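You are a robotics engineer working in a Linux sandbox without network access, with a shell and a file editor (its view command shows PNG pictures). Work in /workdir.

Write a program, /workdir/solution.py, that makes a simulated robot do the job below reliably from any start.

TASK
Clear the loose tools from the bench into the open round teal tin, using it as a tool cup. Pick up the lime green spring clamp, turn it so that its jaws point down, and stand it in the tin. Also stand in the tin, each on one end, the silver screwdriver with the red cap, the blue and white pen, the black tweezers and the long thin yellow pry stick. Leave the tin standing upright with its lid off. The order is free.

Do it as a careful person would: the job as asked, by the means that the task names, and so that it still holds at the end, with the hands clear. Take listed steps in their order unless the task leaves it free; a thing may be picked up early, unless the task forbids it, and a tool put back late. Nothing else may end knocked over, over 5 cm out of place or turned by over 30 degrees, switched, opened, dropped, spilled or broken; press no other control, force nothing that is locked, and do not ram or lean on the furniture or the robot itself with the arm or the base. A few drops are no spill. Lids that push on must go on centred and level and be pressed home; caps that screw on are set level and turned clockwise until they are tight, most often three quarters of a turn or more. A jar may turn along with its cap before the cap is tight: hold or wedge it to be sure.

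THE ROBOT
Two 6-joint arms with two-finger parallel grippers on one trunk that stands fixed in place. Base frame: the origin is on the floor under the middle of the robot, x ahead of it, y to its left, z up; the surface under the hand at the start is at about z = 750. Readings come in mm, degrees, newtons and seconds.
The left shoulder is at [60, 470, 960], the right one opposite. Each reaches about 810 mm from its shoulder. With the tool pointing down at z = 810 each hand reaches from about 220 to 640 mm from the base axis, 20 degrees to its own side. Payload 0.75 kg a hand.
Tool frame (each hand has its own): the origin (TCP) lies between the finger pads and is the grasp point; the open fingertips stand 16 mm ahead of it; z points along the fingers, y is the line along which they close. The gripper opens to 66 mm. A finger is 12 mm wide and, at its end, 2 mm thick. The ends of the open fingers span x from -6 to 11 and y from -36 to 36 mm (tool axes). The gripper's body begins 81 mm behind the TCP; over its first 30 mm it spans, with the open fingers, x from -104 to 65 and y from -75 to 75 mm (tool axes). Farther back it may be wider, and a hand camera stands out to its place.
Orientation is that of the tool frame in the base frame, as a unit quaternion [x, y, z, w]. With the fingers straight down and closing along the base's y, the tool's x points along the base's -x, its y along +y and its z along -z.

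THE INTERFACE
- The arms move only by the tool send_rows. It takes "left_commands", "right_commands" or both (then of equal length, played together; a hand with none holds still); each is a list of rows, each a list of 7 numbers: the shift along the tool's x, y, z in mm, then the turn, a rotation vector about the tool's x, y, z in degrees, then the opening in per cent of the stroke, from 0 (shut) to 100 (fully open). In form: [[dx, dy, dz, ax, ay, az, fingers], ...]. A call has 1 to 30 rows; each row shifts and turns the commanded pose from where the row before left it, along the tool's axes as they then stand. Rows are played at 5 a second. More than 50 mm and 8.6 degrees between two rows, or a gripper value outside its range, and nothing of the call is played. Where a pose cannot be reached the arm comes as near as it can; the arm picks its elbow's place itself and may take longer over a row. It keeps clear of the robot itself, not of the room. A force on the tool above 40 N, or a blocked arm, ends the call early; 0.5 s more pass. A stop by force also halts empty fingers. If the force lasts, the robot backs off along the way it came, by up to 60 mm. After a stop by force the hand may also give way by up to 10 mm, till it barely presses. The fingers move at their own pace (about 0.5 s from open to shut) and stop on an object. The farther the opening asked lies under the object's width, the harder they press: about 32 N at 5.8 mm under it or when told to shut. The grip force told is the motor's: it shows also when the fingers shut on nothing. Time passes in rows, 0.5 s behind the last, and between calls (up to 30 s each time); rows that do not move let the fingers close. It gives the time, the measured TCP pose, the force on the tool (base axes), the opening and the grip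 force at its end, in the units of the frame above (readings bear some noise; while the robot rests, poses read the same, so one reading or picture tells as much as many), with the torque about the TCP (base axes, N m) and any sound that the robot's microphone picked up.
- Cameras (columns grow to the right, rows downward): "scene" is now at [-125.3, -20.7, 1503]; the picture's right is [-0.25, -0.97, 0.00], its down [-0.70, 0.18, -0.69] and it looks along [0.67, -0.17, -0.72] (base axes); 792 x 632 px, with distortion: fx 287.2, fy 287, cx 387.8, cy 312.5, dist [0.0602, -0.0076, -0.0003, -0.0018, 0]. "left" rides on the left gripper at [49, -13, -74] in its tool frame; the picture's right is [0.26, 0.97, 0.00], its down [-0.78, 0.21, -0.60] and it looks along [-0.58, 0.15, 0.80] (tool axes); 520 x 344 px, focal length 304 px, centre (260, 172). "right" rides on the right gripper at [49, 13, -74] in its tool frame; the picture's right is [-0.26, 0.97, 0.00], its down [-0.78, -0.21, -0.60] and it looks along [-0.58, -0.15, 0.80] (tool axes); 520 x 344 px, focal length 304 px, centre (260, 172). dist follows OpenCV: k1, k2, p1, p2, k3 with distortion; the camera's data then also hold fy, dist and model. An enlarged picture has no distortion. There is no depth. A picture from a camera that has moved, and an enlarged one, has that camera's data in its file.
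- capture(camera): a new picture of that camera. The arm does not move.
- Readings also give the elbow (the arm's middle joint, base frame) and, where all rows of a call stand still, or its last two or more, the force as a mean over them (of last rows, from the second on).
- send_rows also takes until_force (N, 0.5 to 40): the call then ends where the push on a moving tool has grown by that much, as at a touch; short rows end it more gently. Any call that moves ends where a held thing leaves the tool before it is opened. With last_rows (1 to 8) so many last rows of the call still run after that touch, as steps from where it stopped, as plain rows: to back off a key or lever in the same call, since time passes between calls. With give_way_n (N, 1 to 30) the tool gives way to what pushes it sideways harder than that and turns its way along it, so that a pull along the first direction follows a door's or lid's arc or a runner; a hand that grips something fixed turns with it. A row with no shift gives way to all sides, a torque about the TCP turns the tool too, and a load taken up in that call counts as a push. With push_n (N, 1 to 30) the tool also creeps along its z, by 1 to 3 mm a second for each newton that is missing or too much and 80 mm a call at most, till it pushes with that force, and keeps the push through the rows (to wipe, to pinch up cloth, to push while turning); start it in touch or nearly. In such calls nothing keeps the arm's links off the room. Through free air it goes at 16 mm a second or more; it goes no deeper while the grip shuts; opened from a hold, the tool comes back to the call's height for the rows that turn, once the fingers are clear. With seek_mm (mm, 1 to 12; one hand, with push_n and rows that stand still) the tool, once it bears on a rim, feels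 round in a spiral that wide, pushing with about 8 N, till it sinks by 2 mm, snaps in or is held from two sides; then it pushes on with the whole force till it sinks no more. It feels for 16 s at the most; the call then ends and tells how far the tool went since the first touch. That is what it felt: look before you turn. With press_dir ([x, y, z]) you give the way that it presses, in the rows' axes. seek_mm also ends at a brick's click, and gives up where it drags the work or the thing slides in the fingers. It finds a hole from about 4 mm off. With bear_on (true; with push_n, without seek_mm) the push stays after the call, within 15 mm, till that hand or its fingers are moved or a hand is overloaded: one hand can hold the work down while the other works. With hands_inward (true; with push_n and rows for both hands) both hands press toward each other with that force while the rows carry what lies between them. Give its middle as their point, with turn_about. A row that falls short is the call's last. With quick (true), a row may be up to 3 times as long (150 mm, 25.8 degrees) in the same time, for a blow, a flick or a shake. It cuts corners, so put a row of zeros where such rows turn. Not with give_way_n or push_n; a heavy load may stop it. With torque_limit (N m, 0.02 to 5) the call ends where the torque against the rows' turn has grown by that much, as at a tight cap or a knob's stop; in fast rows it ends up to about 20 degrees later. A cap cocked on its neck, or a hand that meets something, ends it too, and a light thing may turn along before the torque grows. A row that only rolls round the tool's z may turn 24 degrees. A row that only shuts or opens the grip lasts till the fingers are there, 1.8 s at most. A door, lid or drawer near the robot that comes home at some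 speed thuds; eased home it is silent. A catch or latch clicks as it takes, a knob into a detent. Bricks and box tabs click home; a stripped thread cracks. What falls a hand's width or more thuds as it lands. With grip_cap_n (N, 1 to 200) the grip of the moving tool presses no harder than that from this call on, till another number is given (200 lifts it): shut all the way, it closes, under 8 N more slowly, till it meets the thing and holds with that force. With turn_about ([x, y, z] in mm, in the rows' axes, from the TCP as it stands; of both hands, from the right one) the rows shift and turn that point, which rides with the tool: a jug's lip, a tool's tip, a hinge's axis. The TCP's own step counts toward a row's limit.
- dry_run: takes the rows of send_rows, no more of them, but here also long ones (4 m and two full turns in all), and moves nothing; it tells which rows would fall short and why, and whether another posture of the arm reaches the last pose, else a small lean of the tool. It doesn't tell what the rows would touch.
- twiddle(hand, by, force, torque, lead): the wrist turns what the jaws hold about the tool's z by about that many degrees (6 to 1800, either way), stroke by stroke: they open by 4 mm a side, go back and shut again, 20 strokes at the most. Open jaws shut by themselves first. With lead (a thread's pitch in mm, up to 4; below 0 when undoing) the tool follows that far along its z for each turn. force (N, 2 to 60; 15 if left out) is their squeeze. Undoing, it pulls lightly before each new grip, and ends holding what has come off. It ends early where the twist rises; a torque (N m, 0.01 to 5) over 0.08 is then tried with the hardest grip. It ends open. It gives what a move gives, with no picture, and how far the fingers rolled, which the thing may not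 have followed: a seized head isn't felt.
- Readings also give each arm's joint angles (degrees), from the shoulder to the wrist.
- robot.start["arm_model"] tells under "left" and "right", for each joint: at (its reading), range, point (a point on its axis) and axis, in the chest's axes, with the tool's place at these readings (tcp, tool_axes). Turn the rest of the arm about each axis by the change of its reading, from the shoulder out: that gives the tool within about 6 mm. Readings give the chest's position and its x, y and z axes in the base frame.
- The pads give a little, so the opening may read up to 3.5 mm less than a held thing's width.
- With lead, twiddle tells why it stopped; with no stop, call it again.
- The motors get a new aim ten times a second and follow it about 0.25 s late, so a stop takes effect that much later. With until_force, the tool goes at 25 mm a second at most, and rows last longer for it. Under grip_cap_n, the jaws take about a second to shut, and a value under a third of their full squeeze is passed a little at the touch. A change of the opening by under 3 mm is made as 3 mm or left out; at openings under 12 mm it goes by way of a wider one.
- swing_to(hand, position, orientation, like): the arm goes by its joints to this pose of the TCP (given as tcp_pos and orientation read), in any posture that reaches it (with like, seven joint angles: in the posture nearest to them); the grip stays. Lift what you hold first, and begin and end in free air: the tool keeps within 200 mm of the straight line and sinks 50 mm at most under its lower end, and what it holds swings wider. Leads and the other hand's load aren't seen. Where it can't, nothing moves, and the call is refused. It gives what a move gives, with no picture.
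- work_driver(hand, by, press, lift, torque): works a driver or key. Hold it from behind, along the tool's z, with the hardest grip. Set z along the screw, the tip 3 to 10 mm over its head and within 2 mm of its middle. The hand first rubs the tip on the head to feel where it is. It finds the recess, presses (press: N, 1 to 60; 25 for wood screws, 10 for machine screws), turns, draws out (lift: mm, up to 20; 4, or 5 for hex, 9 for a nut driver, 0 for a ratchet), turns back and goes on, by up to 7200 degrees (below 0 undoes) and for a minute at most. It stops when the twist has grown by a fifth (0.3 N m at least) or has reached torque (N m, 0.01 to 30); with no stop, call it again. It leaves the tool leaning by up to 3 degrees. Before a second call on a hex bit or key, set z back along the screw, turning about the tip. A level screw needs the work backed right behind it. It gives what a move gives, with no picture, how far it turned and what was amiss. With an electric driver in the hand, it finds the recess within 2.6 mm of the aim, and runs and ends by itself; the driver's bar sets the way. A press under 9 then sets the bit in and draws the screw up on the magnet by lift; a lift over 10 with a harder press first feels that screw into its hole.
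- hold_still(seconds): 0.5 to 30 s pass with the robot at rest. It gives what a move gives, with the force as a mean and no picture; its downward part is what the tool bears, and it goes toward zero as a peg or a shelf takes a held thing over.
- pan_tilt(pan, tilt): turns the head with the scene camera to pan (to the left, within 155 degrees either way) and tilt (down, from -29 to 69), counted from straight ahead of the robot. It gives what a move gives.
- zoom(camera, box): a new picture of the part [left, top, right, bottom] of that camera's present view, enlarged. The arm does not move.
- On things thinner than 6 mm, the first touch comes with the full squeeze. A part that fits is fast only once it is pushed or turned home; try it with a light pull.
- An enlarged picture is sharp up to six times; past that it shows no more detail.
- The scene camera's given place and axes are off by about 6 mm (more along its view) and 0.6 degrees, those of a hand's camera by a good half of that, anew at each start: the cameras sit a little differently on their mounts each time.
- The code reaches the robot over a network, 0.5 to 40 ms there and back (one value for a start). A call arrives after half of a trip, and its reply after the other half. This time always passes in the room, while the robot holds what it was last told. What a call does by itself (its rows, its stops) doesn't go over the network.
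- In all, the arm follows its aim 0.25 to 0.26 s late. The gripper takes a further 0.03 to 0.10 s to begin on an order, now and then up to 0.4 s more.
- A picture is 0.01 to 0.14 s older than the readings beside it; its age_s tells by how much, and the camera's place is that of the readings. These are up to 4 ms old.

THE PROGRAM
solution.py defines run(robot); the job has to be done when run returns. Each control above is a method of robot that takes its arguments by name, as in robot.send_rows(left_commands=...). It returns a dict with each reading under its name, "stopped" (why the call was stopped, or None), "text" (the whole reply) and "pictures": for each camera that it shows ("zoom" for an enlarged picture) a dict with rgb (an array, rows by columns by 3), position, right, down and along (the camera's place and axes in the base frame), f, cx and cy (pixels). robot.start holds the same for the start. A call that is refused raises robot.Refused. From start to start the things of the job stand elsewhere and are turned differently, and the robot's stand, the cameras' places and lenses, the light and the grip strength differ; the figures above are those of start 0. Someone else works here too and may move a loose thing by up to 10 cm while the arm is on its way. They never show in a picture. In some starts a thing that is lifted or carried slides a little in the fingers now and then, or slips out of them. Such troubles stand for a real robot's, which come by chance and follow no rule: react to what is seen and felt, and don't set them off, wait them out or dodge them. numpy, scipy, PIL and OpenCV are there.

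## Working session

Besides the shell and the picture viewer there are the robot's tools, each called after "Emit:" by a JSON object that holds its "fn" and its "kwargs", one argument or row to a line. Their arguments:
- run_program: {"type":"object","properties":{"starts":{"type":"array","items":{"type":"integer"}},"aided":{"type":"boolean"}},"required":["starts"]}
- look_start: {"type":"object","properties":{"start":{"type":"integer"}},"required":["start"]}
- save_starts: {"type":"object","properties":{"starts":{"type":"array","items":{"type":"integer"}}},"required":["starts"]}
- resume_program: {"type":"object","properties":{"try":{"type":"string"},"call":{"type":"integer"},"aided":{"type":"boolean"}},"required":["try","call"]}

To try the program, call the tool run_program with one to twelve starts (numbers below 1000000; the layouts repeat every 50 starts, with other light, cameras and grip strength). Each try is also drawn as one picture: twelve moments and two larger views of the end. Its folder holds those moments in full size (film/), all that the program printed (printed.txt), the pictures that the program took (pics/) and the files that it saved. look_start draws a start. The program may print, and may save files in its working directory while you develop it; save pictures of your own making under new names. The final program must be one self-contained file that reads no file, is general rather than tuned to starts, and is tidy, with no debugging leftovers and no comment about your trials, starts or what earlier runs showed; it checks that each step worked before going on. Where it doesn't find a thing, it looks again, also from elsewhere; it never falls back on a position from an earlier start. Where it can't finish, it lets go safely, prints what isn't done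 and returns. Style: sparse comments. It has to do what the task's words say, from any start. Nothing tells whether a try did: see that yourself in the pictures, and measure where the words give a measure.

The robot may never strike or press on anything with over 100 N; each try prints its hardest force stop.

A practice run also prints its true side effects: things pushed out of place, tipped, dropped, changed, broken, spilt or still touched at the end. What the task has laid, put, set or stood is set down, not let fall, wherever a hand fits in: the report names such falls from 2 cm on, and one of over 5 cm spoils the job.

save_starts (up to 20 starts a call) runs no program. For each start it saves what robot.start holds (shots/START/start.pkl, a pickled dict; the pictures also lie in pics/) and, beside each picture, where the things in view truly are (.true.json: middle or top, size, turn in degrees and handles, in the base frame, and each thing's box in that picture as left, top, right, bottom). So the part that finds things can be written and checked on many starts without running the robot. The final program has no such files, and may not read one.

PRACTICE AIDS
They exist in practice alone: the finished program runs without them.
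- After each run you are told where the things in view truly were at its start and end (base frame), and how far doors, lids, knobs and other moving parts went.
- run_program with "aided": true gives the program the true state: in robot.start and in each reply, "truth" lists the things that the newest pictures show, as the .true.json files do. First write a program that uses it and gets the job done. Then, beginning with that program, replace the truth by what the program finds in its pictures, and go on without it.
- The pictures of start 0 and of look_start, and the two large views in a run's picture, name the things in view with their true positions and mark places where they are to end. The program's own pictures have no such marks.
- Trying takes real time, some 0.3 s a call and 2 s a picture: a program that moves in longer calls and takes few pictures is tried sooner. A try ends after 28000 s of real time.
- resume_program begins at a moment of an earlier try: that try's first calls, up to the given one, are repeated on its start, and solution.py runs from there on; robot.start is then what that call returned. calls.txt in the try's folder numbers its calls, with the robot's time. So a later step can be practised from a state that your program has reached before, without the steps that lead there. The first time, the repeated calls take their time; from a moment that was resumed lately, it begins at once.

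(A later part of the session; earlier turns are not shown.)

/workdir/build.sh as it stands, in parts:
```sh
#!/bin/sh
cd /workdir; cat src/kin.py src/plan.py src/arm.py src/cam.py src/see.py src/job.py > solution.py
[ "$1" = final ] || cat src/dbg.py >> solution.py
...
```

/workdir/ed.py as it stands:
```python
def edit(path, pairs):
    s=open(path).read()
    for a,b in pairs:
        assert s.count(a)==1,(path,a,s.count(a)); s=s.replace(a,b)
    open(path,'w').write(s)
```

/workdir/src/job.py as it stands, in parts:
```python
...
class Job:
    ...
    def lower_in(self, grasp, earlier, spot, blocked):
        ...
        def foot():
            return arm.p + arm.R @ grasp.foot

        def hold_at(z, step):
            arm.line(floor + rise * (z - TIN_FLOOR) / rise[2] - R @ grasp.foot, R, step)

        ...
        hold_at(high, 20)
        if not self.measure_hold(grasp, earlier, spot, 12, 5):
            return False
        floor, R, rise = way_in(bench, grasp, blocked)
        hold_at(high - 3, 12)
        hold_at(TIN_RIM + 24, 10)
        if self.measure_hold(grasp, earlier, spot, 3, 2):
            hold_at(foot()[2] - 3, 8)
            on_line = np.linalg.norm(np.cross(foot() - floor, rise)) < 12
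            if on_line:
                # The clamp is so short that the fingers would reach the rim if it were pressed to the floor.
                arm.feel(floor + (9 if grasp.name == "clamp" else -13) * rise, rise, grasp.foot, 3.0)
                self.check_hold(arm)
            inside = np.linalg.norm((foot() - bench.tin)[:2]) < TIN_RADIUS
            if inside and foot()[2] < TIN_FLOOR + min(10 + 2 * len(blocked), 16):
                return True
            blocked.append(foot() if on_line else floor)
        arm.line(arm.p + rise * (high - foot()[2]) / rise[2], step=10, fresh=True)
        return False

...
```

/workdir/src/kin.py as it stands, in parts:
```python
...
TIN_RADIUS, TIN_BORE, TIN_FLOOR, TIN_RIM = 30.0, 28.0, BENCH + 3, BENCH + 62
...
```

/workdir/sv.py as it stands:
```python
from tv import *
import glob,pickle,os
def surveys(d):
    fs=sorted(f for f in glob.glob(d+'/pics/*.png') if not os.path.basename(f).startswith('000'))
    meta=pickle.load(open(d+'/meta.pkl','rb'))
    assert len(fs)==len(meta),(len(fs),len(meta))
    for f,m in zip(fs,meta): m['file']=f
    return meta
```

```bash
cd /workdir && PYTHONPATH=. python - <<'EOF'
from ed import edit
edit('src/job.py', [("""            on_line = np.linalg.norm(np.cross(foot() - floor, rise)) < 12
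            if on_line:
""", """            if on_line():
"""),
("""            inside = np.linalg.norm((foot() - bench.tin)[:2]) < TIN_RADIUS
            if inside and foot()[2] < TIN_FLOOR + min(10 + 2 * len(blocked), 16):
                return True
            blocked.append(foot() if on_line else floor)
""", """            if on_line() and foot()[2] < TIN_FLOOR + min(10 + 2 * len(blocked), 16):
                return True
            blocked.append(foot() if on_line() else floor)
"""),
("""        def hold_at(z, step):
""", """        def on_line():
            return np.linalg.norm(np.cross(foot() - floor, rise)) < 11

        def hold_at(z, step):
""")])
EOF
./build.sh; awk 'length>130 {print FILENAME": "FNR": "length}' src/{kin,plan,arm,cam,see,job}.py
```

```text
src/plan.py: 199: 136
src/plan.py: 298: 131
src/see.py: 18: 131
src/see.py: 90: 136
src/see.py: 222: 142
src/see.py: 249: 137
src/job.py: 116: 140
src/job.py: 323: 139
```

Emit:
{"fn": "run_program", "kwargs": {
  "starts": [121,171,169,176,179,180,156,151,178,182]
}}

```text
start 121: the program ran to its end; ended at 525 s after 463 calls; force stops 0; side effects: none; picture: runs/038_start121/film.png
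truly, at the start (base frame, mm): lime spring clamp middle [535.0, -30.0, 755.0], turned -81.0 degrees; red capped screwdriver middle [358.0, -6.0, 754.0], turned 177.0 degrees; blue pen middle [465.0, -261.0, 755.0], turned 116.0 degrees; black tweezers middle [421.0, 129.0, 754.0], turned -47.0 degrees; yellow pry stick middle [336.0, 271.0, 752.0], turned 91.0 degrees; teal tin middle [353.0, -68.0, 781.0], turned -68.0 degrees; black tweezers leg middle [417.0, 126.0, 754.0], turned to -0.0 degrees (shut 0.0, open 4.0); red capped screwdriver swivel middle [294.0, -3.0, 754.0], turned to 0.0 degrees (shut 0.0, open 360.0); teal tin lid middle [500.0, 280.0, 755.0], turned -90.0 degrees; clamp arm middle [519.0, -33.0, 755.0], turned to -0.0 degrees (shut 0.0, open 28.0); heat dial middle [603.0, 64.0, 779.0], turned to 0.0 degrees (shut 0.0, open 180.0); glue brush middle [570.0, -162.0, 754.0], turned -90.0 degrees; heating plate switch middle [613.0, 210.0, 782.0], turned to -9.0 degrees (shut -9.0, open 9.0); test button middle [595.0, -75.0, 773.0], slid to -0.0 (shut 0.0, open 2.0); logic board middle [585.0, -260.0, 751.0], turned -86.0 degrees; shielded earpiece speaker middle [597.0, 280.0, 754.0], turned -88.0 degrees
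truly, at the end (base frame, mm): lime spring clamp middle [342.0, -52.0, 793.0], turned 48.0 degrees; teal tin top [354.0, -64.0, 754.0], turned -63.0 degrees; red capped screwdriver middle [368.0, -65.0, 802.0], turned 30.0 degrees; blue pen middle [375.0, -70.0, 814.0], turned -147.0 degrees; black tweezers middle [365.0, -58.0, 798.0], turned 29.0 degrees; yellow pry stick middle [359.0, -85.0, 807.0], turned 148.0 degrees; small glue cap middle [375.0, 579.0, 751.0], turned -90.0 degrees; squeezed glue tube middle [448.0, 544.0, 757.0], turned -90.0 degrees; pink pick middle [542.0, 570.0, 761.0], turned -28.0 degrees; right white box middle [542.0, 581.0, 778.0], turned -93.0 degrees; white film scrap middle [471.0, 690.0, 763.0], turned -60.0 degrees; removed phone display middle [574.0, 619.0, 807.0], turned -128.0 degrees; large foam tray middle [471.0, 698.0, 761.0], turned -95.0 degrees; purple pick case middle [562.0, 558.0, 758.0], turned -93.0 degrees; white tablet frame middle [461.0, 703.0, 753.0], turned -96.0 degrees; white film scrap middle [496.0, 689.0, 763.0], turned -62.0 degrees
truly, parts that move: black tweezers leg turns from 0 (shut) to 4 (open) degrees: -0 at the start, -0 to 3.9 on the way, -0 at the end; red capped screwdriver swivel turns from 0 (shut) to 360 (open) degrees: 0 at the start, -52.7 to 69.7 on the way, -52.7 at the end; clamp arm turns from 0 (shut) to 28 (open) degrees: -0 at the start, -0 to 28 on the way, -0 at the end; heat dial turns from 0 (shut) to 180 (open) degrees: 0 at the start, 0 to 0 on the way, 0 at the end; heating plate switch turns from -9 (shut) to 9 (open) degrees: -9 at the start, -9 to -9 on the way, -9 at the end; test button slides from 0 (shut) to 2 (open) mm: -0 at the start, -0 to -0 on the way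, -0 at the end; curing button slides from 0 (shut) to 2 (open) mm: -0 at the start, -0 to -0 on the way, -0 at the end; cleaner start button slides from 0 (shut) to 2 (open) mm: -0 at the start, -0 to -0 on the way, -0 at the end

start 171: the program ran to its end; ended at 503 s after 461 calls; force stops 0; side effects: none; picture: runs/038_start171/film.png
truly, at the start (base frame, mm): lime spring clamp middle [535.0, -30.0, 755.0], turned -81.0 degrees; teal tin top [353.0, -68.0, 754.0], turned -68.0 degrees; red capped screwdriver middle [358.0, -6.0, 754.0], turned 177.0 degrees; blue pen middle [465.0, -261.0, 755.0], turned 116.0 degrees; black tweezers middle [421.0, 129.0, 754.0], turned -47.0 degrees; yellow pry stick middle [336.0, 271.0, 752.0], turned 91.0 degrees; teal tin middle [353.0, -68.0, 781.0], turned -68.0 degrees; black tweezers leg middle [417.0, 126.0, 754.0], turned to -0.0 degrees (shut 0.0, open 4.0); clamp arm middle [519.0, -33.0, 755.0], turned to -0.0 degrees (shut 0.0, open 28.0); glue brush middle [570.0, -162.0, 754.0], turned -90.0 degrees; test button middle [595.0, -75.0, 773.0], slid to -0.0 (shut 0.0, open 2.0); teal tin lid middle [500.0, 280.0, 755.0], turned -90.0 degrees; logic board middle [585.0, -260.0, 751.0], turned -86.0 degrees; speaker tester middle [625.0, -45.0, 763.0], turned -90.0 degrees; heat dial middle [603.0, 64.0, 779.0], turned to 0.0 degrees (shut 0.0, open 180.0); heating plate switch middle [613.0, 210.0, 782.0], turned to -9.0 degrees (shut -9.0, open 9.0)
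truly, at the end (base frame, mm): lime spring clamp middle [342.0, -51.0, 793.0], turned 48.0 degrees; teal tin top [354.0, -64.0, 754.0], turned -68.0 degrees; red capped screwdriver middle [369.0, -67.0, 803.0], turned 28.0 degrees; blue pen middle [373.0, -76.0, 815.0], turned -158.0 degrees; black tweezers middle [366.0, -60.0, 799.0], turned 29.0 degrees; yellow pry stick middle [357.0, -53.0, 809.0], turned -144.0 degrees; small glue cap middle [375.0, 579.0, 751.0], turned -90.0 degrees; squeezed glue tube middle [448.0, 544.0, 757.0], turned -90.0 degrees; right white box middle [542.0, 581.0, 778.0], turned -93.0 degrees; pink pick middle [542.0, 570.0, 761.0], turned -28.0 degrees; white film scrap middle [471.0, 690.0, 763.0], turned -60.0 degrees; removed phone display middle [574.0, 619.0, 807.0], turned -128.0 degrees; large foam tray middle [471.0, 698.0, 761.0], turned -95.0 degrees; purple pick case middle [562.0, 558.0, 758.0], turned -93.0 degrees; white tablet frame middle [461.0, 703.0, 753.0], turned -96.0 degrees; white film scrap middle [496.0, 689.0, 763.0], turned -62.0 degrees
truly, parts that move: black tweezers leg turns from 0 (shut) to 4 (open) degrees: -0 at the start, -0 to 3.9 on the way, -0 at the end; clamp arm turns from 0 (shut) to 28 (open) degrees: -0 at the start, -0 to 28 on the way, -0 at the end; test button slides from 0 (shut) to 2 (open) mm: -0 at the start, -0 to -0 on the way, -0 at the end; heat dial turns from 0 (shut) to 180 (open) degrees: 0 at the start, 0 to 0 on the way, 0 at the end; heating plate switch turns from -9 (shut) to 9 (open) degrees: -9 at the start, -9 to -9 on the way, -9 at the end; curing button slides from 0 (shut) to 2 (open) mm: -0 at the start, -0 to -0 on the way, -0 at the end; red capped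 screwdriver swivel turns from 0 (shut) to 360 (open) degrees: 0 at the start, 0 to 45.1 on the way, 30.4 at the end; cleaner start button slides from 0 (shut) to 2 (open) mm: -0 at the start, -0 to -0 on the way, -0 at the end

start 169: the program ran to its end; ended at 466 s after 427 calls; force stops 0; side effects: none; picture: runs/038_start169/film.png
truly, at the start (base frame, mm): lime spring clamp middle [564.0, -190.0, 755.0], turned 18.0 degrees; teal tin top [457.0, 22.0, 754.0], turned -84.0 degrees; red capped screwdriver middle [378.0, -18.0, 755.0], turned -77.0 degrees; blue pen middle [373.0, -190.0, 755.0], turned -107.0 degrees; black tweezers middle [496.0, 223.0, 754.0], turned 85.0 degrees; yellow pry stick middle [364.0, 209.0, 752.0], turned -77.0 degrees; black tweezers leg middle [500.0, 223.0, 754.0], turned to -0.0 degrees (shut 0.0, open 4.0); teal tin middle [457.0, 22.0, 781.0], turned -84.0 degrees; teal tin lid middle [550.0, 280.0, 755.0], turned -90.0 degrees; red capped screwdriver swivel middle [393.0, -81.0, 755.0], turned to -0.0 degrees (shut 0.0, open 360.0); heating plate switch middle [663.0, 210.0, 782.0], turned to -9.0 degrees (shut -9.0, open 9.0); shielded earpiece speaker middle [647.0, 280.0, 754.0], turned -88.0 degrees; heat dial middle [653.0, 64.0, 779.0], turned to 0.0 degrees (shut 0.0, open 180.0); clear mixed flex bag middle [673.0, 282.0, 754.0]; slim earpiece speaker middle [675.0, 281.0, 753.0], turned -91.0 degrees; clamp arm middle [570.0, -205.0, 755.0], turned to -0.0 degrees (shut 0.0, open 28.0)
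truly, at the end (base frame, mm): lime spring clamp middle [445.0, 36.0, 793.0], turned 60.0 degrees; teal tin top [457.0, 23.0, 754.0], turned -84.0 degrees; red capped screwdriver middle [469.0, 15.0, 802.0], turned 4.0 degrees; blue pen middle [473.0, 7.0, 814.0], turned -173.0 degrees; black tweezers middle [467.0, 27.0, 802.0], turned -166.0 degrees; yellow pry stick middle [471.0, 22.0, 803.0], turned 4.0 degrees; small glue cap middle [425.0, 579.0, 751.0], turned -90.0 degrees; squeezed glue tube middle [498.0, 544.0, 757.0], turned -90.0 degrees; pink pick middle [592.0, 570.0, 761.0], turned -28.0 degrees; right white box middle [592.0, 582.0, 778.0], turned -93.0 degrees; large foam tray middle [521.0, 699.0, 761.0], turned -95.0 degrees; white tablet frame middle [511.0, 703.0, 753.0], turned -96.0 degrees; removed phone display middle [624.0, 619.0, 807.0], turned -128.0 degrees; purple pick case middle [612.0, 558.0, 758.0], turned -93.0 degrees; teal tin lid middle [550.0, 280.0, 755.0], turned -90.0 degrees; blue test board middle [623.0, 444.0, 757.0], turned -44.0 degrees
truly, parts that move: black tweezers leg turns from 0 (shut) to 4 (open) degrees: -0 at the start, -0 to 3.9 on the way, -0 at the end; red capped screwdriver swivel turns from 0 (shut) to 360 (open) degrees: -0 at the start, -14.2 to 0.5 on the way, -12.2 at the end; heating plate switch turns from -9 (shut) to 9 (open) degrees: -9 at the start, -9 to -9 on the way, -9 at the end; heat dial turns from 0 (shut) to 180 (open) degrees: 0 at the start, 0 to 0 on the way, 0 at the end; clamp arm turns from 0 (shut) to 28 (open) degrees: -0 at the start, -0 to 28 on the way, -0 at the end; curing button slides from 0 (shut) to 2 (open) mm: -0 at the start, -0 to -0 on the way, -0 at the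 end; test button slides from 0 (shut) to 2 (open) mm: -0 at the start, -0 to -0 on the way, -0 at the end; cleaner start button slides from 0 (shut) to 2 (open) mm: -0 at the start, -0 to -0 on the way, -0 at the end

start 176: the program ran to its end; ended at 457 s after 416 calls; force stops 0; side effects: none; picture: runs/038_start176/film.png
truly, at the start (base frame, mm): lime spring clamp middle [515.0, -105.0, 755.0], turned -106.0 degrees; teal tin top [424.0, 48.0, 754.0], turned 52.0 degrees; red capped screwdriver middle [346.0, -62.0, 755.0], turned 88.0 degrees; blue pen middle [459.0, -286.0, 755.0], turned 80.0 degrees; black tweezers middle [402.0, 138.0, 754.0], turned -170.0 degrees; yellow pry stick middle [378.0, 252.0, 752.0], turned -164.0 degrees; teal tin middle [424.0, 48.0, 781.0], turned 52.0 degrees; black tweezers leg middle [402.0, 142.0, 754.0], turned to -0.0 degrees (shut 0.0, open 4.0); teal tin lid middle [500.0, 280.0, 755.0], turned -90.0 degrees; heat dial middle [603.0, 64.0, 779.0], turned to 0.0 degrees (shut 0.0, open 180.0); heating plate switch middle [613.0, 210.0, 782.0], turned to -9.0 degrees (shut -9.0, open 9.0); clamp arm middle [500.0, -100.0, 755.0], turned to -0.0 degrees (shut 0.0, open 28.0); shielded earpiece speaker middle [597.0, 280.0, 754.0], turned -88.0 degrees; heating plate middle [685.0, 130.0, 784.0], turned -90.0 degrees; test button middle [595.0, -75.0, 773.0], slid to -0.0 (shut 0.0, open 2.0); clear mixed flex bag middle [623.0, 282.0, 754.0]
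truly, at the end (base frame, mm): lime spring clamp middle [415.0, 63.0, 793.0], turned 65.0 degrees; teal tin top [423.0, 48.0, 754.0], turned 51.0 degrees; red capped screwdriver middle [438.0, 40.0, 803.0], turned 14.0 degrees; blue pen middle [439.0, 31.0, 818.0], turned -167.0 degrees; black tweezers middle [433.0, 51.0, 799.0], turned -169.0 degrees; yellow pry stick middle [439.0, 47.0, 804.0], turned -167.0 degrees; small glue cap middle [375.0, 579.0, 751.0], turned -90.0 degrees; squeezed glue tube middle [448.0, 544.0, 757.0], turned -90.0 degrees; right white box middle [542.0, 581.0, 778.0], turned -93.0 degrees; pink pick middle [542.0, 570.0, 761.0], turned -28.0 degrees; white film scrap middle [471.0, 690.0, 763.0], turned -60.0 degrees; removed phone display middle [574.0, 619.0, 807.0], turned -128.0 degrees; large foam tray middle [471.0, 698.0, 761.0], turned -95.0 degrees; purple pick case middle [562.0, 558.0, 758.0], turned -93.0 degrees; white tablet frame middle [461.0, 703.0, 753.0], turned -96.0 degrees; blue test board middle [573.0, 444.0, 757.0], turned -45.0 degrees
truly, parts that move: black tweezers leg turns from 0 (shut) to 4 (open) degrees: -0 at the start, -0 to 3.9 on the way, -0 at the end; heat dial turns from 0 (shut) to 180 (open) degrees: 0 at the start, 0 to 0 on the way, 0 at the end; heating plate switch turns from -9 (shut) to 9 (open) degrees: -9 at the start, -9 to -9 on the way, -9 at the end; clamp arm turns from 0 (shut) to 28 (open) degrees: -0 at the start, -0 to 28 on the way, -0 at the end; test button slides from 0 (shut) to 2 (open) mm: -0 at the start, -0 to -0 on the way, -0 at the end; curing button slides from 0 (shut) to 2 (open) mm: -0 at the start, -0 to -0 on the way, -0 at the end; red capped screwdriver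 swivel turns from 0 (shut) to 360 (open) degrees: -0 at the start, -1 to 28.5 on the way, 28.5 at the end; cleaner start button slides from 0 (shut) to 2 (open) mm: -0 at the start, -0 to -0 on the way, -0 at the end

start 179: the program ran to its end; ended at 469 s after 438 calls; force stops 0; side effects: none; picture: runs/038_start179/film.png
truly, at the start (base frame, mm): lime spring clamp middle [440.0, 121.0, 755.0], turned 22.0 degrees; teal tin top [436.0, 51.0, 754.0], turned 90.0 degrees; red capped screwdriver middle [520.0, 176.0, 755.0], turned -169.0 degrees; blue pen middle [492.0, -100.0, 755.0], turned 160.0 degrees; black tweezers middle [483.0, 325.0, 754.0], turned -76.0 degrees; yellow pry stick middle [398.0, 376.0, 752.0], turned 120.0 degrees; teal tin middle [436.0, 51.0, 781.0], turned 90.0 degrees; clamp arm middle [446.0, 106.0, 755.0], turned to -0.0 degrees (shut 0.0, open 28.0); black tweezers leg middle [479.0, 324.0, 754.0], turned to -0.0 degrees (shut 0.0, open 4.0); red capped screwdriver swivel middle [457.0, 163.0, 755.0], turned to -0.0 degrees (shut 0.0, open 360.0); teal tin lid middle [550.0, 380.0, 755.0], turned -90.0 degrees; glue brush middle [620.0, -62.0, 754.0], turned -90.0 degrees; test button middle [645.0, 25.0, 773.0], slid to -0.0 (shut 0.0, open 2.0); logic board middle [635.0, -160.0, 751.0], turned -86.0 degrees; shielded earpiece speaker middle [647.0, 380.0, 754.0], turned -88.0 degrees; heating plate switch middle [663.0, 310.0, 782.0], turned to -9.0 degrees (shut -9.0, open 9.0)
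truly, at the end (base frame, mm): lime spring clamp middle [440.0, 39.0, 792.0], turned -85.0 degrees; teal tin top [431.0, 50.0, 754.0], turned 91.0 degrees; red capped screwdriver middle [433.0, 45.0, 806.0], turned -25.0 degrees; blue pen middle [453.0, 57.0, 818.0], turned -35.0 degrees; black tweezers middle [441.0, 47.0, 798.0], turned 154.0 degrees; yellow pry stick middle [449.0, 52.0, 805.0], turned 151.0 degrees; squeezed glue tube middle [498.0, 644.0, 757.0], turned -90.0 degrees; teal tin lid middle [550.0, 380.0, 755.0], turned -90.0 degrees; blue test board middle [623.0, 544.0, 757.0], turned -44.0 degrees; pink pick middle [592.0, 670.0, 761.0], turned -28.0 degrees; curing button middle [670.0, -440.0, 813.0], slid to -0.0 (shut 0.0, open 2.0); right white box middle [592.0, 682.0, 778.0], turned -93.0 degrees; shielded earpiece speaker middle [647.0, 380.0, 754.0], turned -88.0 degrees; removed phone display middle [624.0, 719.0, 807.0], turned -128.0 degrees
truly, parts that move: clamp arm turns from 0 (shut) to 28 (open) degrees: -0 at the start, -0 to 28 on the way, -0 at the end; black tweezers leg turns from 0 (shut) to 4 (open) degrees: -0 at the start, -0 to 3.9 on the way, 0.1 at the end; red capped screwdriver swivel turns from 0 (shut) to 360 (open) degrees: -0 at the start, -1.6 to 7.3 on the way, 7.3 at the end; test button slides from 0 (shut) to 2 (open) mm: -0 at the start, -0 to -0 on the way, -0 at the end; heating plate switch turns from -9 (shut) to 9 (open) degrees: -9 at the start, -9 to -9 on the way, -9 at the end; curing button slides from 0 (shut) to 2 (open) mm: -0 at the start, -0 to -0 on the way, -0 at the end; heat dial turns from 0 (shut) to 180 (open) degrees: 0 at the start, 0 to 0 on the way, 0 at the end

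start 180: the program ran to its end; ended at 463 s after 416 calls; force stops 1, the hardest at 40 N; side effects: none; picture: runs/038_start180/film.png
truly, at the start (base frame, mm): lime spring clamp middle [559.0, -9.0, 755.0], turned -7.0 degrees; teal tin top [487.0, 85.0, 754.0], turned 47.0 degrees; red capped screwdriver middle [397.0, 129.0, 755.0], turned -88.0 degrees; blue pen middle [378.0, -37.0, 755.0], turned 65.0 degrees; black tweezers middle [510.0, 279.0, 754.0], turned 161.0 degrees; yellow pry stick middle [396.0, 335.0, 752.0], turned -116.0 degrees; black tweezers leg middle [512.0, 283.0, 754.0], turned to -0.0 degrees (shut 0.0, open 4.0); teal tin lid middle [550.0, 380.0, 755.0], turned -90.0 degrees; heating plate switch middle [663.0, 310.0, 782.0], turned to -9.0 degrees (shut -9.0, open 9.0); shielded earpiece speaker middle [647.0, 380.0, 754.0], turned -88.0 degrees; clear mixed flex bag middle [673.0, 382.0, 754.0]; slim earpiece speaker middle [675.0, 381.0, 753.0], turned -91.0 degrees; teal tin middle [487.0, 85.0, 781.0], turned 47.0 degrees; heat dial middle [653.0, 164.0, 779.0], turned to 0.0 degrees (shut 0.0, open 180.0); blue test board middle [623.0, 544.0, 757.0], turned -45.0 degrees; charging port middle [696.0, 382.0, 754.0], turned 91.0 degrees
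truly, at the end (base frame, mm): lime spring clamp middle [485.0, 98.0, 790.0], turned 115.0 degrees; teal tin top [487.0, 86.0, 754.0], turned 46.0 degrees; red capped screwdriver middle [489.0, 74.0, 802.0], turned -64.0 degrees; blue pen middle [473.0, 68.0, 815.0], turned 89.0 degrees; black tweezers middle [503.0, 87.0, 800.0], turned 42.0 degrees; yellow pry stick middle [502.0, 74.0, 805.0], turned 174.0 degrees; squeezed glue tube middle [498.0, 644.0, 757.0], turned -90.0 degrees; teal tin lid middle [550.0, 380.0, 755.0], turned -90.0 degrees; blue test board middle [623.0, 544.0, 757.0], turned -45.0 degrees; curing button middle [670.0, -440.0, 813.0], slid to -0.0 (shut 0.0, open 2.0); pink pick middle [592.0, 670.0, 761.0], turned -28.0 degrees; right white box middle [592.0, 681.0, 778.0], turned -93.0 degrees; shielded earpiece speaker middle [647.0, 380.0, 754.0], turned -88.0 degrees; removed phone display middle [624.0, 719.0, 807.0], turned -128.0 degrees
truly, parts that move: black tweezers leg turns from 0 (shut) to 4 (open) degrees: -0 at the start, -0 to 3.9 on the way, -0 at the end; heating plate switch turns from -9 (shut) to 9 (open) degrees: -9 at the start, -9 to -9 on the way, -9 at the end; heat dial turns from 0 (shut) to 180 (open) degrees: 0 at the start, 0 to 0 on the way, 0 at the end; curing button slides from 0 (shut) to 2 (open) mm: -0 at the start, -0 to -0 on the way, -0 at the end; clamp arm turns from 0 (shut) to 28 (open) degrees: -0 at the start, -0 to 28 on the way, -0 at the end; test button slides from 0 (shut) to 2 (open) mm: -0 at the start, -0 to -0 on the way, -0 at the end; red capped screwdriver swivel turns from 0 (shut) to 360 (open) degrees: -0 at the start, -17 to 2.1 on the way, -16.2 at the end; cleaner start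 button slides from 0 (shut) to 2 (open) mm: -0 at the start, -0 to -0 on the way, -0 at the end

start 156: the program ran to its end; ended at 470 s after 407 calls; force stops 0; side effects: none; picture: runs/038_start156/film.png
truly, at the start (base frame, mm): lime spring clamp middle [465.0, -92.0, 755.0], turned 150.0 degrees; red capped screwdriver middle [332.0, 69.0, 755.0], turned 107.0 degrees; blue pen middle [454.0, -213.0, 755.0], turned -81.0 degrees; black tweezers middle [519.0, 162.0, 754.0], turned -34.0 degrees; yellow pry stick middle [390.0, 270.0, 752.0], turned -144.0 degrees; teal tin lid middle [500.0, 330.0, 755.0], turned -90.0 degrees; black tweezers leg middle [517.0, 158.0, 754.0], turned to -0.0 degrees (shut 0.0, open 4.0); heating plate switch middle [613.0, 260.0, 782.0], turned to -9.0 degrees (shut -9.0, open 9.0); teal tin middle [415.0, 33.0, 781.0], turned 105.0 degrees; clamp arm middle [472.0, -77.0, 755.0], turned to -0.0 degrees (shut 0.0, open 28.0); shielded earpiece speaker middle [597.0, 330.0, 754.0], turned -88.0 degrees; clear mixed flex bag middle [623.0, 332.0, 754.0]; heat dial middle [603.0, 114.0, 779.0], turned to 0.0 degrees (shut 0.0, open 180.0); slim earpiece speaker middle [625.0, 331.0, 753.0], turned -91.0 degrees; charging port middle [646.0, 332.0, 754.0], turned 91.0 degrees; heating plate middle [685.0, 180.0, 784.0], turned -90.0 degrees
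truly, at the end (base frame, mm): lime spring clamp middle [409.0, 49.0, 793.0], turned 54.0 degrees; teal tin top [414.0, 33.0, 754.0], turned 104.0 degrees; red capped screwdriver middle [426.0, 19.0, 805.0], turned 2.0 degrees; blue pen middle [400.0, 18.0, 812.0], turned 89.0 degrees; black tweezers middle [425.0, 32.0, 798.0], turned -169.0 degrees; yellow pry stick middle [431.0, 29.0, 803.0], turned 13.0 degrees; squeezed glue tube middle [448.0, 594.0, 757.0], turned -90.0 degrees; teal tin lid middle [500.0, 330.0, 755.0], turned -90.0 degrees; pink pick middle [542.0, 620.0, 761.0], turned -28.0 degrees; right white box middle [542.0, 631.0, 778.0], turned -93.0 degrees; curing button middle [620.0, -490.0, 813.0], slid to -0.0 (shut 0.0, open 2.0); blue test board middle [573.0, 494.0, 757.0], turned -45.0 degrees; removed phone display middle [574.0, 669.0, 807.0], turned -128.0 degrees; white film scrap middle [472.0, 740.0, 763.0], turned -60.0 degrees; glue pot lid middle [588.0, -353.0, 766.0], turned -90.0 degrees; large foam tray middle [471.0, 748.0, 761.0], turned -95.0 degrees
truly, parts that move: black tweezers leg turns from 0 (shut) to 4 (open) degrees: -0 at the start, -0 to 3.9 on the way, -0 at the end; heating plate switch turns from -9 (shut) to 9 (open) degrees: -9 at the start, -9 to -9 on the way, -9 at the end; clamp arm turns from 0 (shut) to 28 (open) degrees: -0 at the start, -0 to 28 on the way, -0 at the end; heat dial turns from 0 (shut) to 180 (open) degrees: 0 at the start, 0 to 0 on the way, 0 at the end; test button slides from 0 (shut) to 2 (open) mm: -0 at the start, -0 to -0 on the way, -0 at the end; curing button slides from 0 (shut) to 2 (open) mm: -0 at the start, -0 to -0 on the way, -0 at the end; red capped screwdriver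 swivel turns from 0 (shut) to 360 (open) degrees: -0 at the start, -0 to 12.1 on the way, 12.1 at the end

start 151: the program ran to its end; ended at 404 s after 370 calls; force stops 0; side effects: none; picture: runs/038_start151/film.png
truly, at the start (base frame, mm): lime spring clamp middle [441.0, -138.0, 755.0], turned -114.0 degrees; teal tin top [442.0, 89.0, 754.0], turned -42.0 degrees; red capped screwdriver middle [372.0, 162.0, 755.0], turned 94.0 degrees; blue pen middle [512.0, -139.0, 755.0], turned 79.0 degrees; black tweezers middle [470.0, 291.0, 754.0], turned -86.0 degrees; yellow pry stick middle [426.0, 308.0, 752.0], turned 110.0 degrees; black tweezers leg middle [466.0, 291.0, 754.0], turned to -0.0 degrees (shut 0.0, open 4.0); teal tin middle [442.0, 89.0, 781.0], turned -42.0 degrees; clamp arm middle [426.0, -131.0, 755.0], turned to -0.0 degrees (shut 0.0, open 28.0); teal tin lid middle [550.0, 380.0, 755.0], turned -90.0 degrees; heating plate switch middle [663.0, 310.0, 782.0], turned to -9.0 degrees (shut -9.0, open 9.0); heat dial middle [653.0, 164.0, 779.0], turned to 0.0 degrees (shut 0.0, open 180.0); shielded earpiece speaker middle [647.0, 380.0, 754.0], turned -88.0 degrees; glue brush middle [620.0, -62.0, 754.0], turned -90.0 degrees; test button middle [645.0, 25.0, 773.0], slid to -0.0 (shut 0.0, open 2.0); clear mixed flex bag middle [673.0, 382.0, 754.0]
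truly, at the end (base frame, mm): lime spring clamp middle [436.0, 104.0, 792.0], turned 70.0 degrees; teal tin top [442.0, 90.0, 754.0], turned -43.0 degrees; red capped screwdriver middle [452.0, 76.0, 804.0], turned -3.0 degrees; blue pen middle [425.0, 80.0, 821.0], turned 116.0 degrees; black tweezers middle [452.0, 88.0, 799.0], turned -180.0 degrees; yellow pry stick middle [457.0, 84.0, 803.0], turned 5.0 degrees; squeezed glue tube middle [498.0, 644.0, 757.0], turned -90.0 degrees; teal tin lid middle [550.0, 380.0, 755.0], turned -90.0 degrees; blue test board middle [623.0, 544.0, 757.0], turned -45.0 degrees; curing button middle [670.0, -440.0, 813.0], slid to -0.0 (shut 0.0, open 2.0); pink pick middle [592.0, 670.0, 761.0], turned -28.0 degrees; right white box middle [592.0, 681.0, 778.0], turned -93.0 degrees; shielded earpiece speaker middle [647.0, 380.0, 754.0], turned -88.0 degrees; removed phone display middle [624.0, 719.0, 807.0], turned -128.0 degrees
truly, parts that move: black tweezers leg turns from 0 (shut) to 4 (open) degrees: -0 at the start, -0 to 3.9 on the way, -0 at the end; clamp arm turns from 0 (shut) to 28 (open) degrees: -0 at the start, -0 to 28 on the way, -0 at the end; heating plate switch turns from -9 (shut) to 9 (open) degrees: -9 at the start, -9 to -9 on the way, -9 at the end; heat dial turns from 0 (shut) to 180 (open) degrees: 0 at the start, 0 to 0 on the way, 0 at the end; test button slides from 0 (shut) to 2 (open) mm: -0 at the start, -0 to -0 on the way, -0 at the end; curing button slides from 0 (shut) to 2 (open) mm: -0 at the start, -0 to -0 on the way, -0 at the end; red capped screwdriver swivel turns from 0 (shut) to 360 (open) degrees: -0 at the start, -1.2 to 13.4 on the way, 13.4 at the end; cleaner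 start button slides from 0 (shut) to 2 (open) mm: -0 at the start, -0 to -0 on the way, -0 at the end

start 178: the program ran to its end; ended at 425 s after 380 calls; force stops 0; side effects: none; picture: runs/038_start178/film.png
truly, at the start (base frame, mm): lime spring clamp middle [362.0, -125.0, 755.0], turned 87.0 degrees; teal tin top [511.0, 49.0, 754.0], turned -74.0 degrees; red capped screwdriver middle [387.0, 8.0, 755.0], turned -40.0 degrees; blue pen middle [546.0, -116.0, 755.0], turned -80.0 degrees; black tweezers middle [571.0, 168.0, 754.0], turned 12.0 degrees; yellow pry stick middle [416.0, 221.0, 752.0], turned -131.0 degrees; clamp arm middle [378.0, -125.0, 755.0], turned to -0.0 degrees (shut 0.0, open 28.0); red capped screwdriver swivel middle [437.0, -34.0, 755.0], turned to -0.0 degrees (shut 0.0, open 360.0); teal tin middle [511.0, 49.0, 781.0], turned -74.0 degrees; teal tin lid middle [550.0, 280.0, 755.0], turned -90.0 degrees; black tweezers leg middle [571.0, 164.0, 754.0], turned to -0.0 degrees (shut 0.0, open 4.0); heating plate switch middle [663.0, 210.0, 782.0], turned to -9.0 degrees (shut -9.0, open 9.0); shielded earpiece speaker middle [647.0, 280.0, 754.0], turned -88.0 degrees; heat dial middle [653.0, 64.0, 779.0], turned to 0.0 degrees (shut 0.0, open 180.0); glue brush middle [620.0, -162.0, 754.0], turned -90.0 degrees; test button middle [645.0, -75.0, 773.0], slid to -0.0 (shut 0.0, open 2.0)
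truly, at the end (base frame, mm): lime spring clamp middle [522.0, 41.0, 792.0], turned -80.0 degrees; teal tin top [511.0, 49.0, 754.0], turned -74.0 degrees; red capped screwdriver middle [527.0, 61.0, 807.0], turned -22.0 degrees; blue pen middle [505.0, 70.0, 812.0], turned 71.0 degrees; black tweezers middle [523.0, 53.0, 802.0], turned 168.0 degrees; yellow pry stick middle [526.0, 46.0, 803.0], turned -13.0 degrees; small glue cap middle [425.0, 579.0, 751.0], turned -90.0 degrees; squeezed glue tube middle [498.0, 544.0, 757.0], turned -90.0 degrees; pink pick middle [592.0, 570.0, 761.0], turned -28.0 degrees; right white box middle [592.0, 582.0, 778.0], turned -93.0 degrees; large foam tray middle [521.0, 699.0, 761.0], turned -95.0 degrees; white tablet frame middle [511.0, 703.0, 753.0], turned -96.0 degrees; removed phone display middle [624.0, 619.0, 807.0], turned -128.0 degrees; purple pick case middle [612.0, 558.0, 758.0], turned -93.0 degrees; teal tin lid middle [550.0, 280.0, 755.0], turned -90.0 degrees; blue test board middle [623.0, 444.0, 757.0], turned -44.0 degrees
truly, parts that move: clamp arm turns from 0 (shut) to 28 (open) degrees: -0 at the start, -0 to 28 on the way, -0 at the end; red capped screwdriver swivel turns from 0 (shut) to 360 (open) degrees: -0 at the start, -24.3 to 4.4 on the way, -24.3 at the end; black tweezers leg turns from 0 (shut) to 4 (open) degrees: -0 at the start, -0 to 3.9 on the way, -0 at the end; heating plate switch turns from -9 (shut) to 9 (open) degrees: -9 at the start, -9 to -9 on the way, -9 at the end; heat dial turns from 0 (shut) to 180 (open) degrees: 0 at the start, 0 to 0 on the way, 0 at the end; test button slides from 0 (shut) to 2 (open) mm: -0 at the start, -0 to -0 on the way, -0 at the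 end; curing button slides from 0 (shut) to 2 (open) mm: -0 at the start, -0 to -0 on the way, -0 at the end

start 182: the program ran to its end; ended at 581 s after 519 calls; force stops 0; side effects: none; picture: runs/038_start182/film.png
truly, at the start (base frame, mm): lime spring clamp middle [575.0, -192.0, 755.0], turned 109.0 degrees; teal tin top [590.0, 105.0, 754.0], turned 146.0 degrees; red capped screwdriver middle [450.0, -52.0, 755.0], turned 2.0 degrees; blue pen middle [402.0, -121.0, 755.0], turned 36.0 degrees; black tweezers middle [515.0, 113.0, 754.0], turned -88.0 degrees; yellow pry stick middle [414.0, 287.0, 752.0], turned -177.0 degrees; black tweezers leg middle [511.0, 113.0, 754.0], turned to -0.0 degrees (shut 0.0, open 4.0); teal tin middle [590.0, 105.0, 781.0], turned 146.0 degrees; teal tin lid middle [550.0, 280.0, 755.0], turned -90.0 degrees; clamp arm middle [590.0, -186.0, 755.0], turned to -0.0 degrees (shut 0.0, open 28.0); glue brush middle [620.0, -162.0, 754.0], turned -90.0 degrees; heat dial middle [653.0, 64.0, 779.0], turned to 0.0 degrees (shut 0.0, open 180.0); heating plate switch middle [663.0, 210.0, 782.0], turned to -9.0 degrees (shut -9.0, open 9.0); test button middle [645.0, -75.0, 773.0], slid to -0.0 (shut 0.0, open 2.0); logic board middle [635.0, -260.0, 751.0], turned -86.0 degrees; shielded earpiece speaker middle [647.0, 280.0, 754.0], turned -88.0 degrees
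truly, at the end (base frame, mm): lime spring clamp middle [603.0, 97.0, 792.0], turned -68.0 degrees; teal tin top [591.0, 104.0, 754.0], turned 147.0 degrees; red capped screwdriver middle [603.0, 115.0, 804.0], turned -6.0 degrees; blue pen middle [572.0, 116.0, 814.0], turned -79.0 degrees; black tweezers middle [602.0, 105.0, 799.0], turned 179.0 degrees; yellow pry stick middle [599.0, 99.0, 808.0], turned 173.0 degrees; squeezed glue tube middle [498.0, 544.0, 757.0], turned -90.0 degrees; right white box middle [592.0, 582.0, 778.0], turned -93.0 degrees; large foam tray middle [521.0, 699.0, 761.0], turned -95.0 degrees; white tablet frame middle [511.0, 703.0, 753.0], turned -96.0 degrees; removed phone display middle [624.0, 619.0, 807.0], turned -128.0 degrees; teal tin lid middle [550.0, 280.0, 755.0], turned -90.0 degrees; blue test board middle [623.0, 444.0, 757.0], turned -44.0 degrees; glue pot lid middle [638.0, -403.0, 766.0], turned -90.0 degrees; curing button middle [670.0, -540.0, 813.0], slid to -0.0 (shut 0.0, open 2.0); ultraviolet glue pot middle [638.0, -403.0, 759.0], turned -90.0 degrees
truly, parts that move: black tweezers leg turns from 0 (shut) to 4 (open) degrees: -0 at the start, -0 to 3.9 on the way, -0 at the end; clamp arm turns from 0 (shut) to 28 (open) degrees: -0 at the start, -0 to 28 on the way, -0 at the end; heat dial turns from 0 (shut) to 180 (open) degrees: 0 at the start, 0 to 0 on the way, 0 at the end; heating plate switch turns from -9 (shut) to 9 (open) degrees: -9 at the start, -9 to -9 on the way, -9 at the end; test button slides from 0 (shut) to 2 (open) mm: -0 at the start, -0 to -0 on the way, -0 at the end; red capped screwdriver swivel turns from 0 (shut) to 360 (open) degrees: -0 at the start, -0.2 to 14.4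 on the way, 1.4 at the end; cleaner lid turns from 0 (shut) to 105 (open) degrees: -0 at the start, -0 to -0 on the way, -0 at the end; cleaner start button slides from 0 (shut) to 2 (open) mm: -0 at the start, -0 to -0 on the way, -0 at the end
```

```bash
cd /workdir && python ev.py runs/038_*; grep -h online runs/038_*/log.txt | awk '{print $3}' | sort -n | tail -8; cat ok.py; python ok.py runs/038_*; grep -n -B8 -A6 STOP runs/038_start180/log.txt | cut -c1-200
```

```text
038_start121 relay claR <6:tight right 139.38 5.49 5.49> <8:near 0.09> relay claR <12:tight right 142.87 5.49 5.49> claR z5 relay scrR <154:tight right -4.50 -4.50 36.90> tweL z2 stiL z1 scrR z2 penR z2 t=525
038_start151 claR z8 tweL z2 stiL z4 scrL z7 penR z6 <365:sti 0.06> t=404
038_start156 relay claR relay claR claR z8 tweL z1 stiL z5 scrL z8 penR <337:near 0.20> <340:near 0.21> z3 t=470
038_start169 relay claR relay claR claR z8 tweL z-2 stiL z-1 scrR z4 penR z2 t=465
038_start171 relay claR <6:tight right 144.82 5.49 5.49> claR z7 relay scrR <141:tight right 0.23 0.23 36.90> tweL z-4 stiL z-2 scrR z7 penR z-3 t=502
038_start176 claR claR z8 tweL z-1 stiL z3 relay scrR scrL z4 penR z2 t=456
038_start178 claL claL z8 tweL z3 stiL z6 scrR z5 penR <306:tight right 137.46 7.39 7.39> z-1 <375:sti 0.06> t=424
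038_start179 relay claL relay claL claL z7 tweL z5 stiL z4 scrL <317:notin 12> z3 penR z3 t=469
038_start180 relay claR relay claR claR z7 tweL z3 stiL z3 scrL <<266:STOP (left hand): the force on the tool passed its limit>> <307:notin 12> z5 <352:resync> penR z1 t=462
038_start182 relay claR relay claR claL z6 tweL z2 stiL z-1 relay scrR scrL z6 relay penR penL <473:held 0.26> z3 t=580
2.24
2.68
2.72
2.74
2.88
2.93
3.08
4.87
"""End state of aided tries: lowest point, top and offset of each tool; close-ups in v/a.png"""
from sv import *
N=['lime spring clamp','black tweezers','yellow pry stick','red capped screwdriver','blue pen']; ims=[]
for d in sys.argv[1:]:
    M=surveys(d); T={}
    for m in M:
        for t in m['truth']:
            if t.get('centre') and 'foot_top_z' in t: T[t['name']]=t
    if T: print(d[5:],' '.join('%s %.0f-%.0f'%(n.split()[-1][:3],*(np.array(T[n]['foot_top_z'])-750)) for n in N if n in T))
    i=max(k for k,m in enumerate(M) if any(f['tag']=='standing' for f in m.get('fits',[])))
    for m in M[i-1:i+1]:
        v=view_of(m); f=[f for f in M[i]['fits'] if f['tag']=='standing'][0]
        v.position,v.axes=f['cam'][0 if m is M[i-1] else 1]
        c=v.project(f['tin']+[0,0,70]); r=95*v.f[0]/np.linalg.norm(v.position-f['tin'])
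        A=np.array([[160/r,0,160-160/r*c[0]],[0,160/r,160-160/r*c[1]]]); a=cv2.warpAffine((255*(v.rgb/255.)**0.7).astype(np.uint8),A,(320,320),flags=cv2.INTER_CUBIC)
        if v.axes[2,1]>0: a=a[::-1,::-1].copy()
        cv2.putText(a,d.split('start')[1],(5,25),0,0.8,(255,255,0),2); ims.append(a)
sheet(ims,min(6,len(ims)),320,320)
76-247 PICK screwdriver left [1.0 121.0 19.0 -6.0 0.0 1.9] aside 0 fix [-18.7 -6.8]
77-249   near 0.40 [6.6 9.6] -0.04
78-252   near 0.44 [1.2 -3.2] -0.77
79-255   near 0.38 [-0.7 1.1] -0.07
80-258   near 0.43 [0.5 -0.7] -0.02
81-262   felt True [0.5 -0.7 -4.5] astray [-1.5 1.2] force [-19.6 27.1 15.1]
82-266 TEXT stops so far: 1, the hardest at 40 N
83-266 TEXT stopped in row 1 (left hand): the force on the tool passed its limit at 40 N (the readings are from after the stop); the commanded pose is now the measured one
84:266 STOP stopped in row 1 (left hand): the force on the tool passed its limit at 40 N (the readings are from after the stop); the commanded pose is now the measured one
85-266   felt True [0.0 -0.1 -0.2] astray [-3.5 0.7] force [12.3 -17.5 3.1]
86-269   lifted 9.90 grip z 1.03
87-273   align 0.69 tin 0.66 [489.2 83.0] [-1.4 -3.6 2.1] [-1.5 -5.1 6.1]
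88-273     in clamp 0.96 [0.3 1.6 5.2] lean 14@85
89-273     in tweezers 0.38 [-4.5 -14.8 -0.1] lean 29@43
90-273     in stick 0.44 [-21.4 -9.9 3.6] lean 35@-6
```

View /workdir/v/a.png

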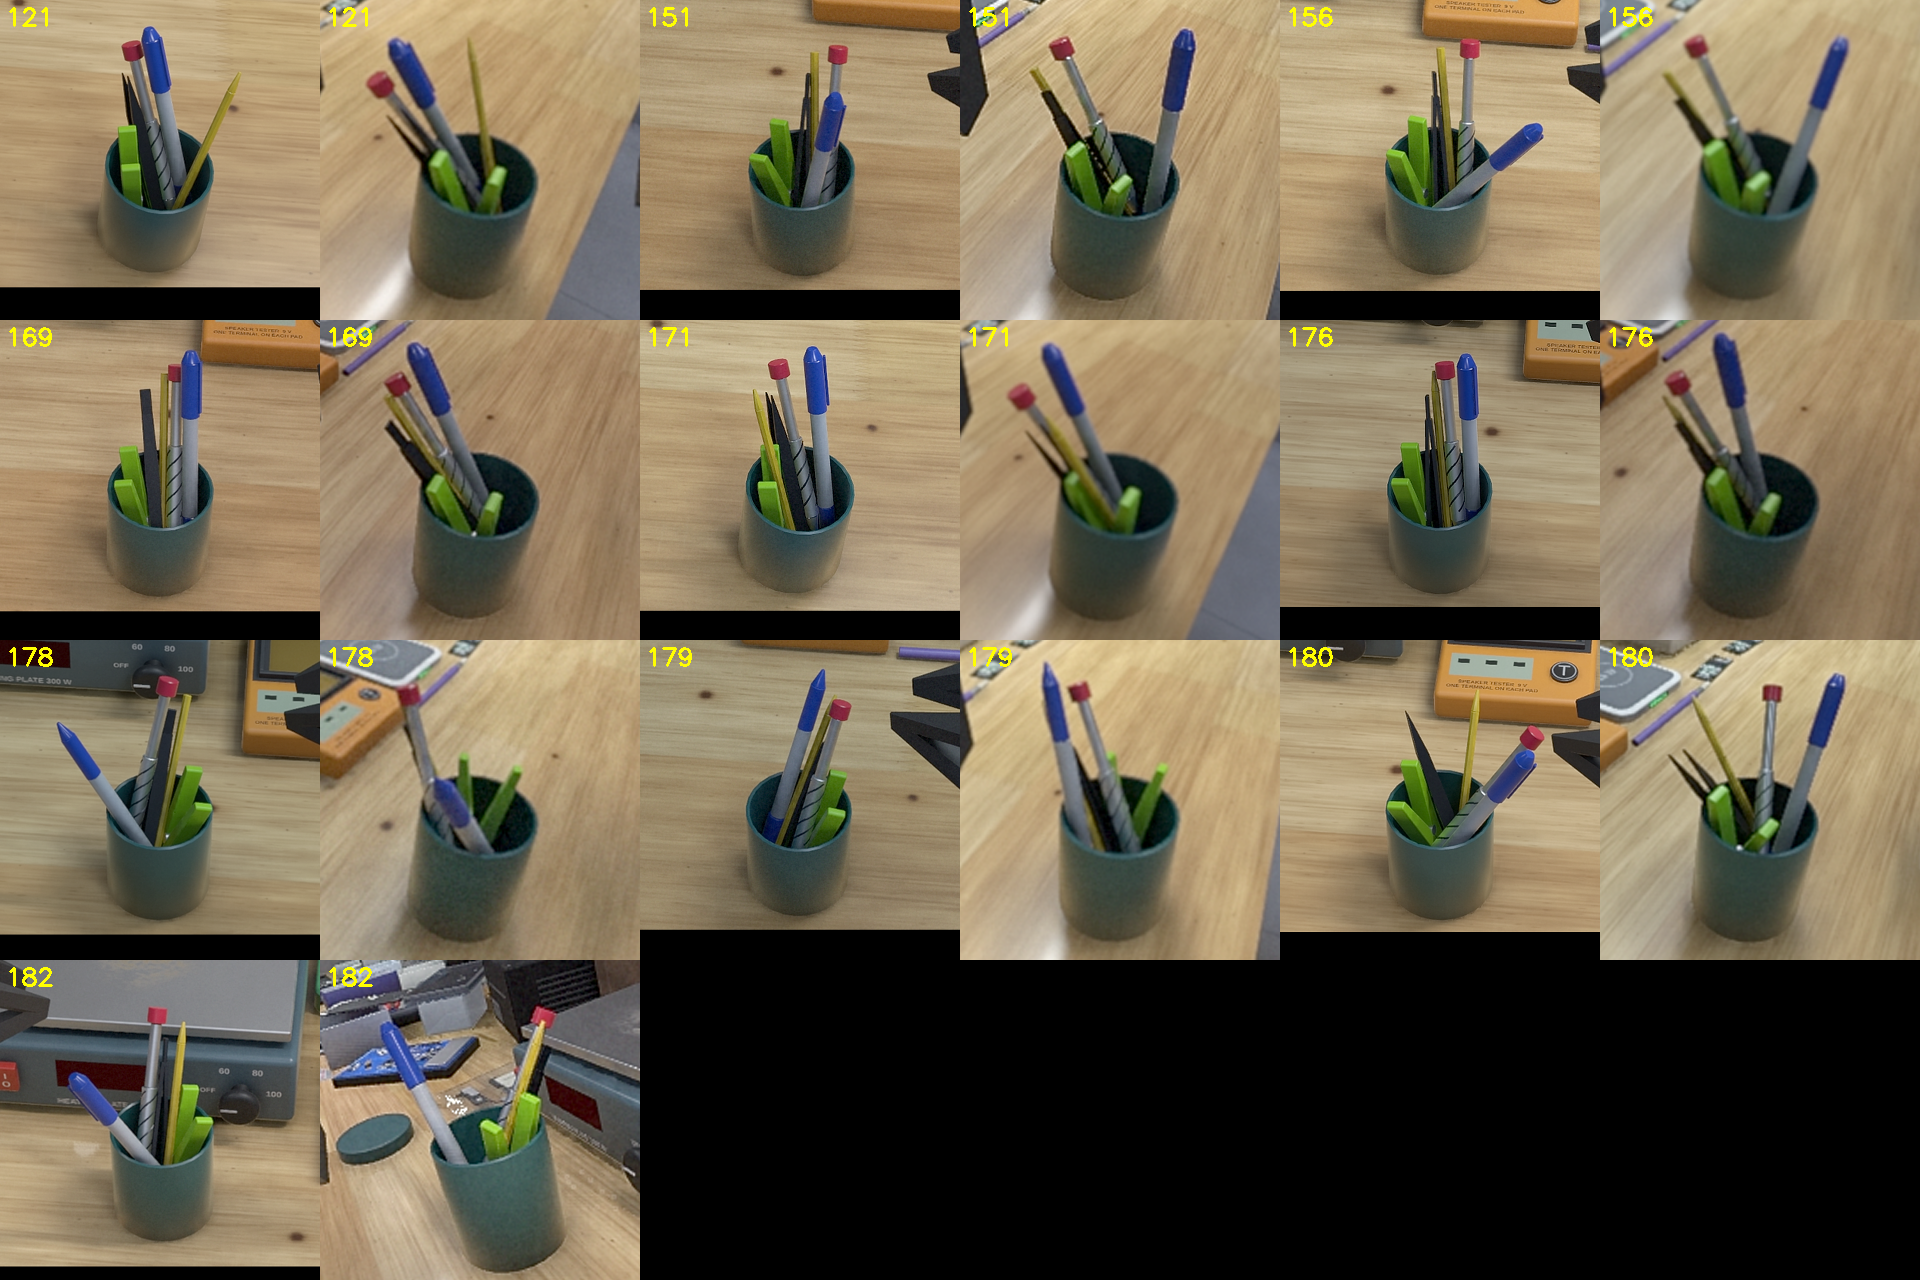

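```bash
cd /workdir && awk 'length>126 {print FILENAME": "FNR": "length": "$0}' src/{kin,plan,arm,cam,see,job}.py
```

```text
src/plan.py: 163: 127:     R = turn("z", bearing(toward) + skew - HANDLE_SPLAY * np.sign(aside)) @ turn("x", 180 + np.asarray(roll)) @ turn("y", tilt)
src/plan.py: 173: 130:     """Rows of end, reach, aside, tilt, roll, skew, opening and cost. Final grasps suit the tin, the others only move the tool."""
src/plan.py: 199: 136:     awkward = 5 * perch**2 + 0.003 * roll**2 + (0.006 if tool.name == "clamp" else 0.003) * skew**2 + 0.005 * np.minimum(0, tilt + 6)**2
src/plan.py: 298: 131:     grid = np.stack(np.meshgrid(np.arange(280, 640, 20.0), np.arange(-320, 420, 25.0), np.arange(0, 360, 15.0)), -1).reshape(-1, 3)
src/plan.py: 325: 127:     onward = np.minimum(onward, onward.min(initial=np.inf) + 3 + 0.02 * np.linalg.norm(spots.middle[:, :2] - [380, 0], axis=1))
src/see.py: 18: 131:     "tweezers": [(0, "black", 0, 1, 3.5), (16, "black", 0.8, 0.8, 4), (62, "black", 3.6, 0.8, 4.5), (112, "black", 4.4, 0.6, 1.2)],
src/see.py: 40: 128:     half = np.where(spread > 0, half_width * flat + half_height * edgewise, np.hypot(half_width * flat, half_height * edgewise))
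src/see.py: 90: 136:         arms = tail[:, None, None] + along[:, None] * axis[:, None, None] + np.outer([-1, 1], spread)[..., None] * across[:, None, None]
src/see.py: 213: 129:         cost = 0.01 * np.maximum(0, radii - room).sum(0) + 0.002 * np.abs(params[:, 2]) + 0.01 * np.maximum(0, -3 - params[:, 2])
src/see.py: 222: 142:     far = np.c_[thought[:2] + RANDOM.normal(size=(count, 2)) * off, RANDOM.exponential(4, count), mouths[:, :2], RANDOM.uniform(0, 30, count)]
src/see.py: 249: 137:     rim = np.clip((read("black", ring, TIN_BORE - gap - 0.5, TIN_RIM)[0] - read("black", ring, TIN_BORE + 1, TIN_RIM)[0]) / 0.5, -0.3, 1)
src/see.py: 319: 128:     bench.headroom = CHART_CELL * (ndimage.distance_transform_edt(~solid) - ndimage.distance_transform_edt(solid) + solid - 0.5)
src/job.py: 116: 140:                 best = {name: value for name, value in best.items() if value < 0.55 and (name not in bench.standing or name in self.unseen)}
src/job.py: 251: 128:             tool, value = held_near(views, grasp.hanging(arm.p, arm.R), grasp.reach, self.bench.tin, wider * off, wider * askew)
src/job.py: 323: 139:             cost, grasp, spot = (np.inf, None, None) if final and final.cost < 3.5 else best_relay(bench, tool, misses=misses, spare=spare)
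```

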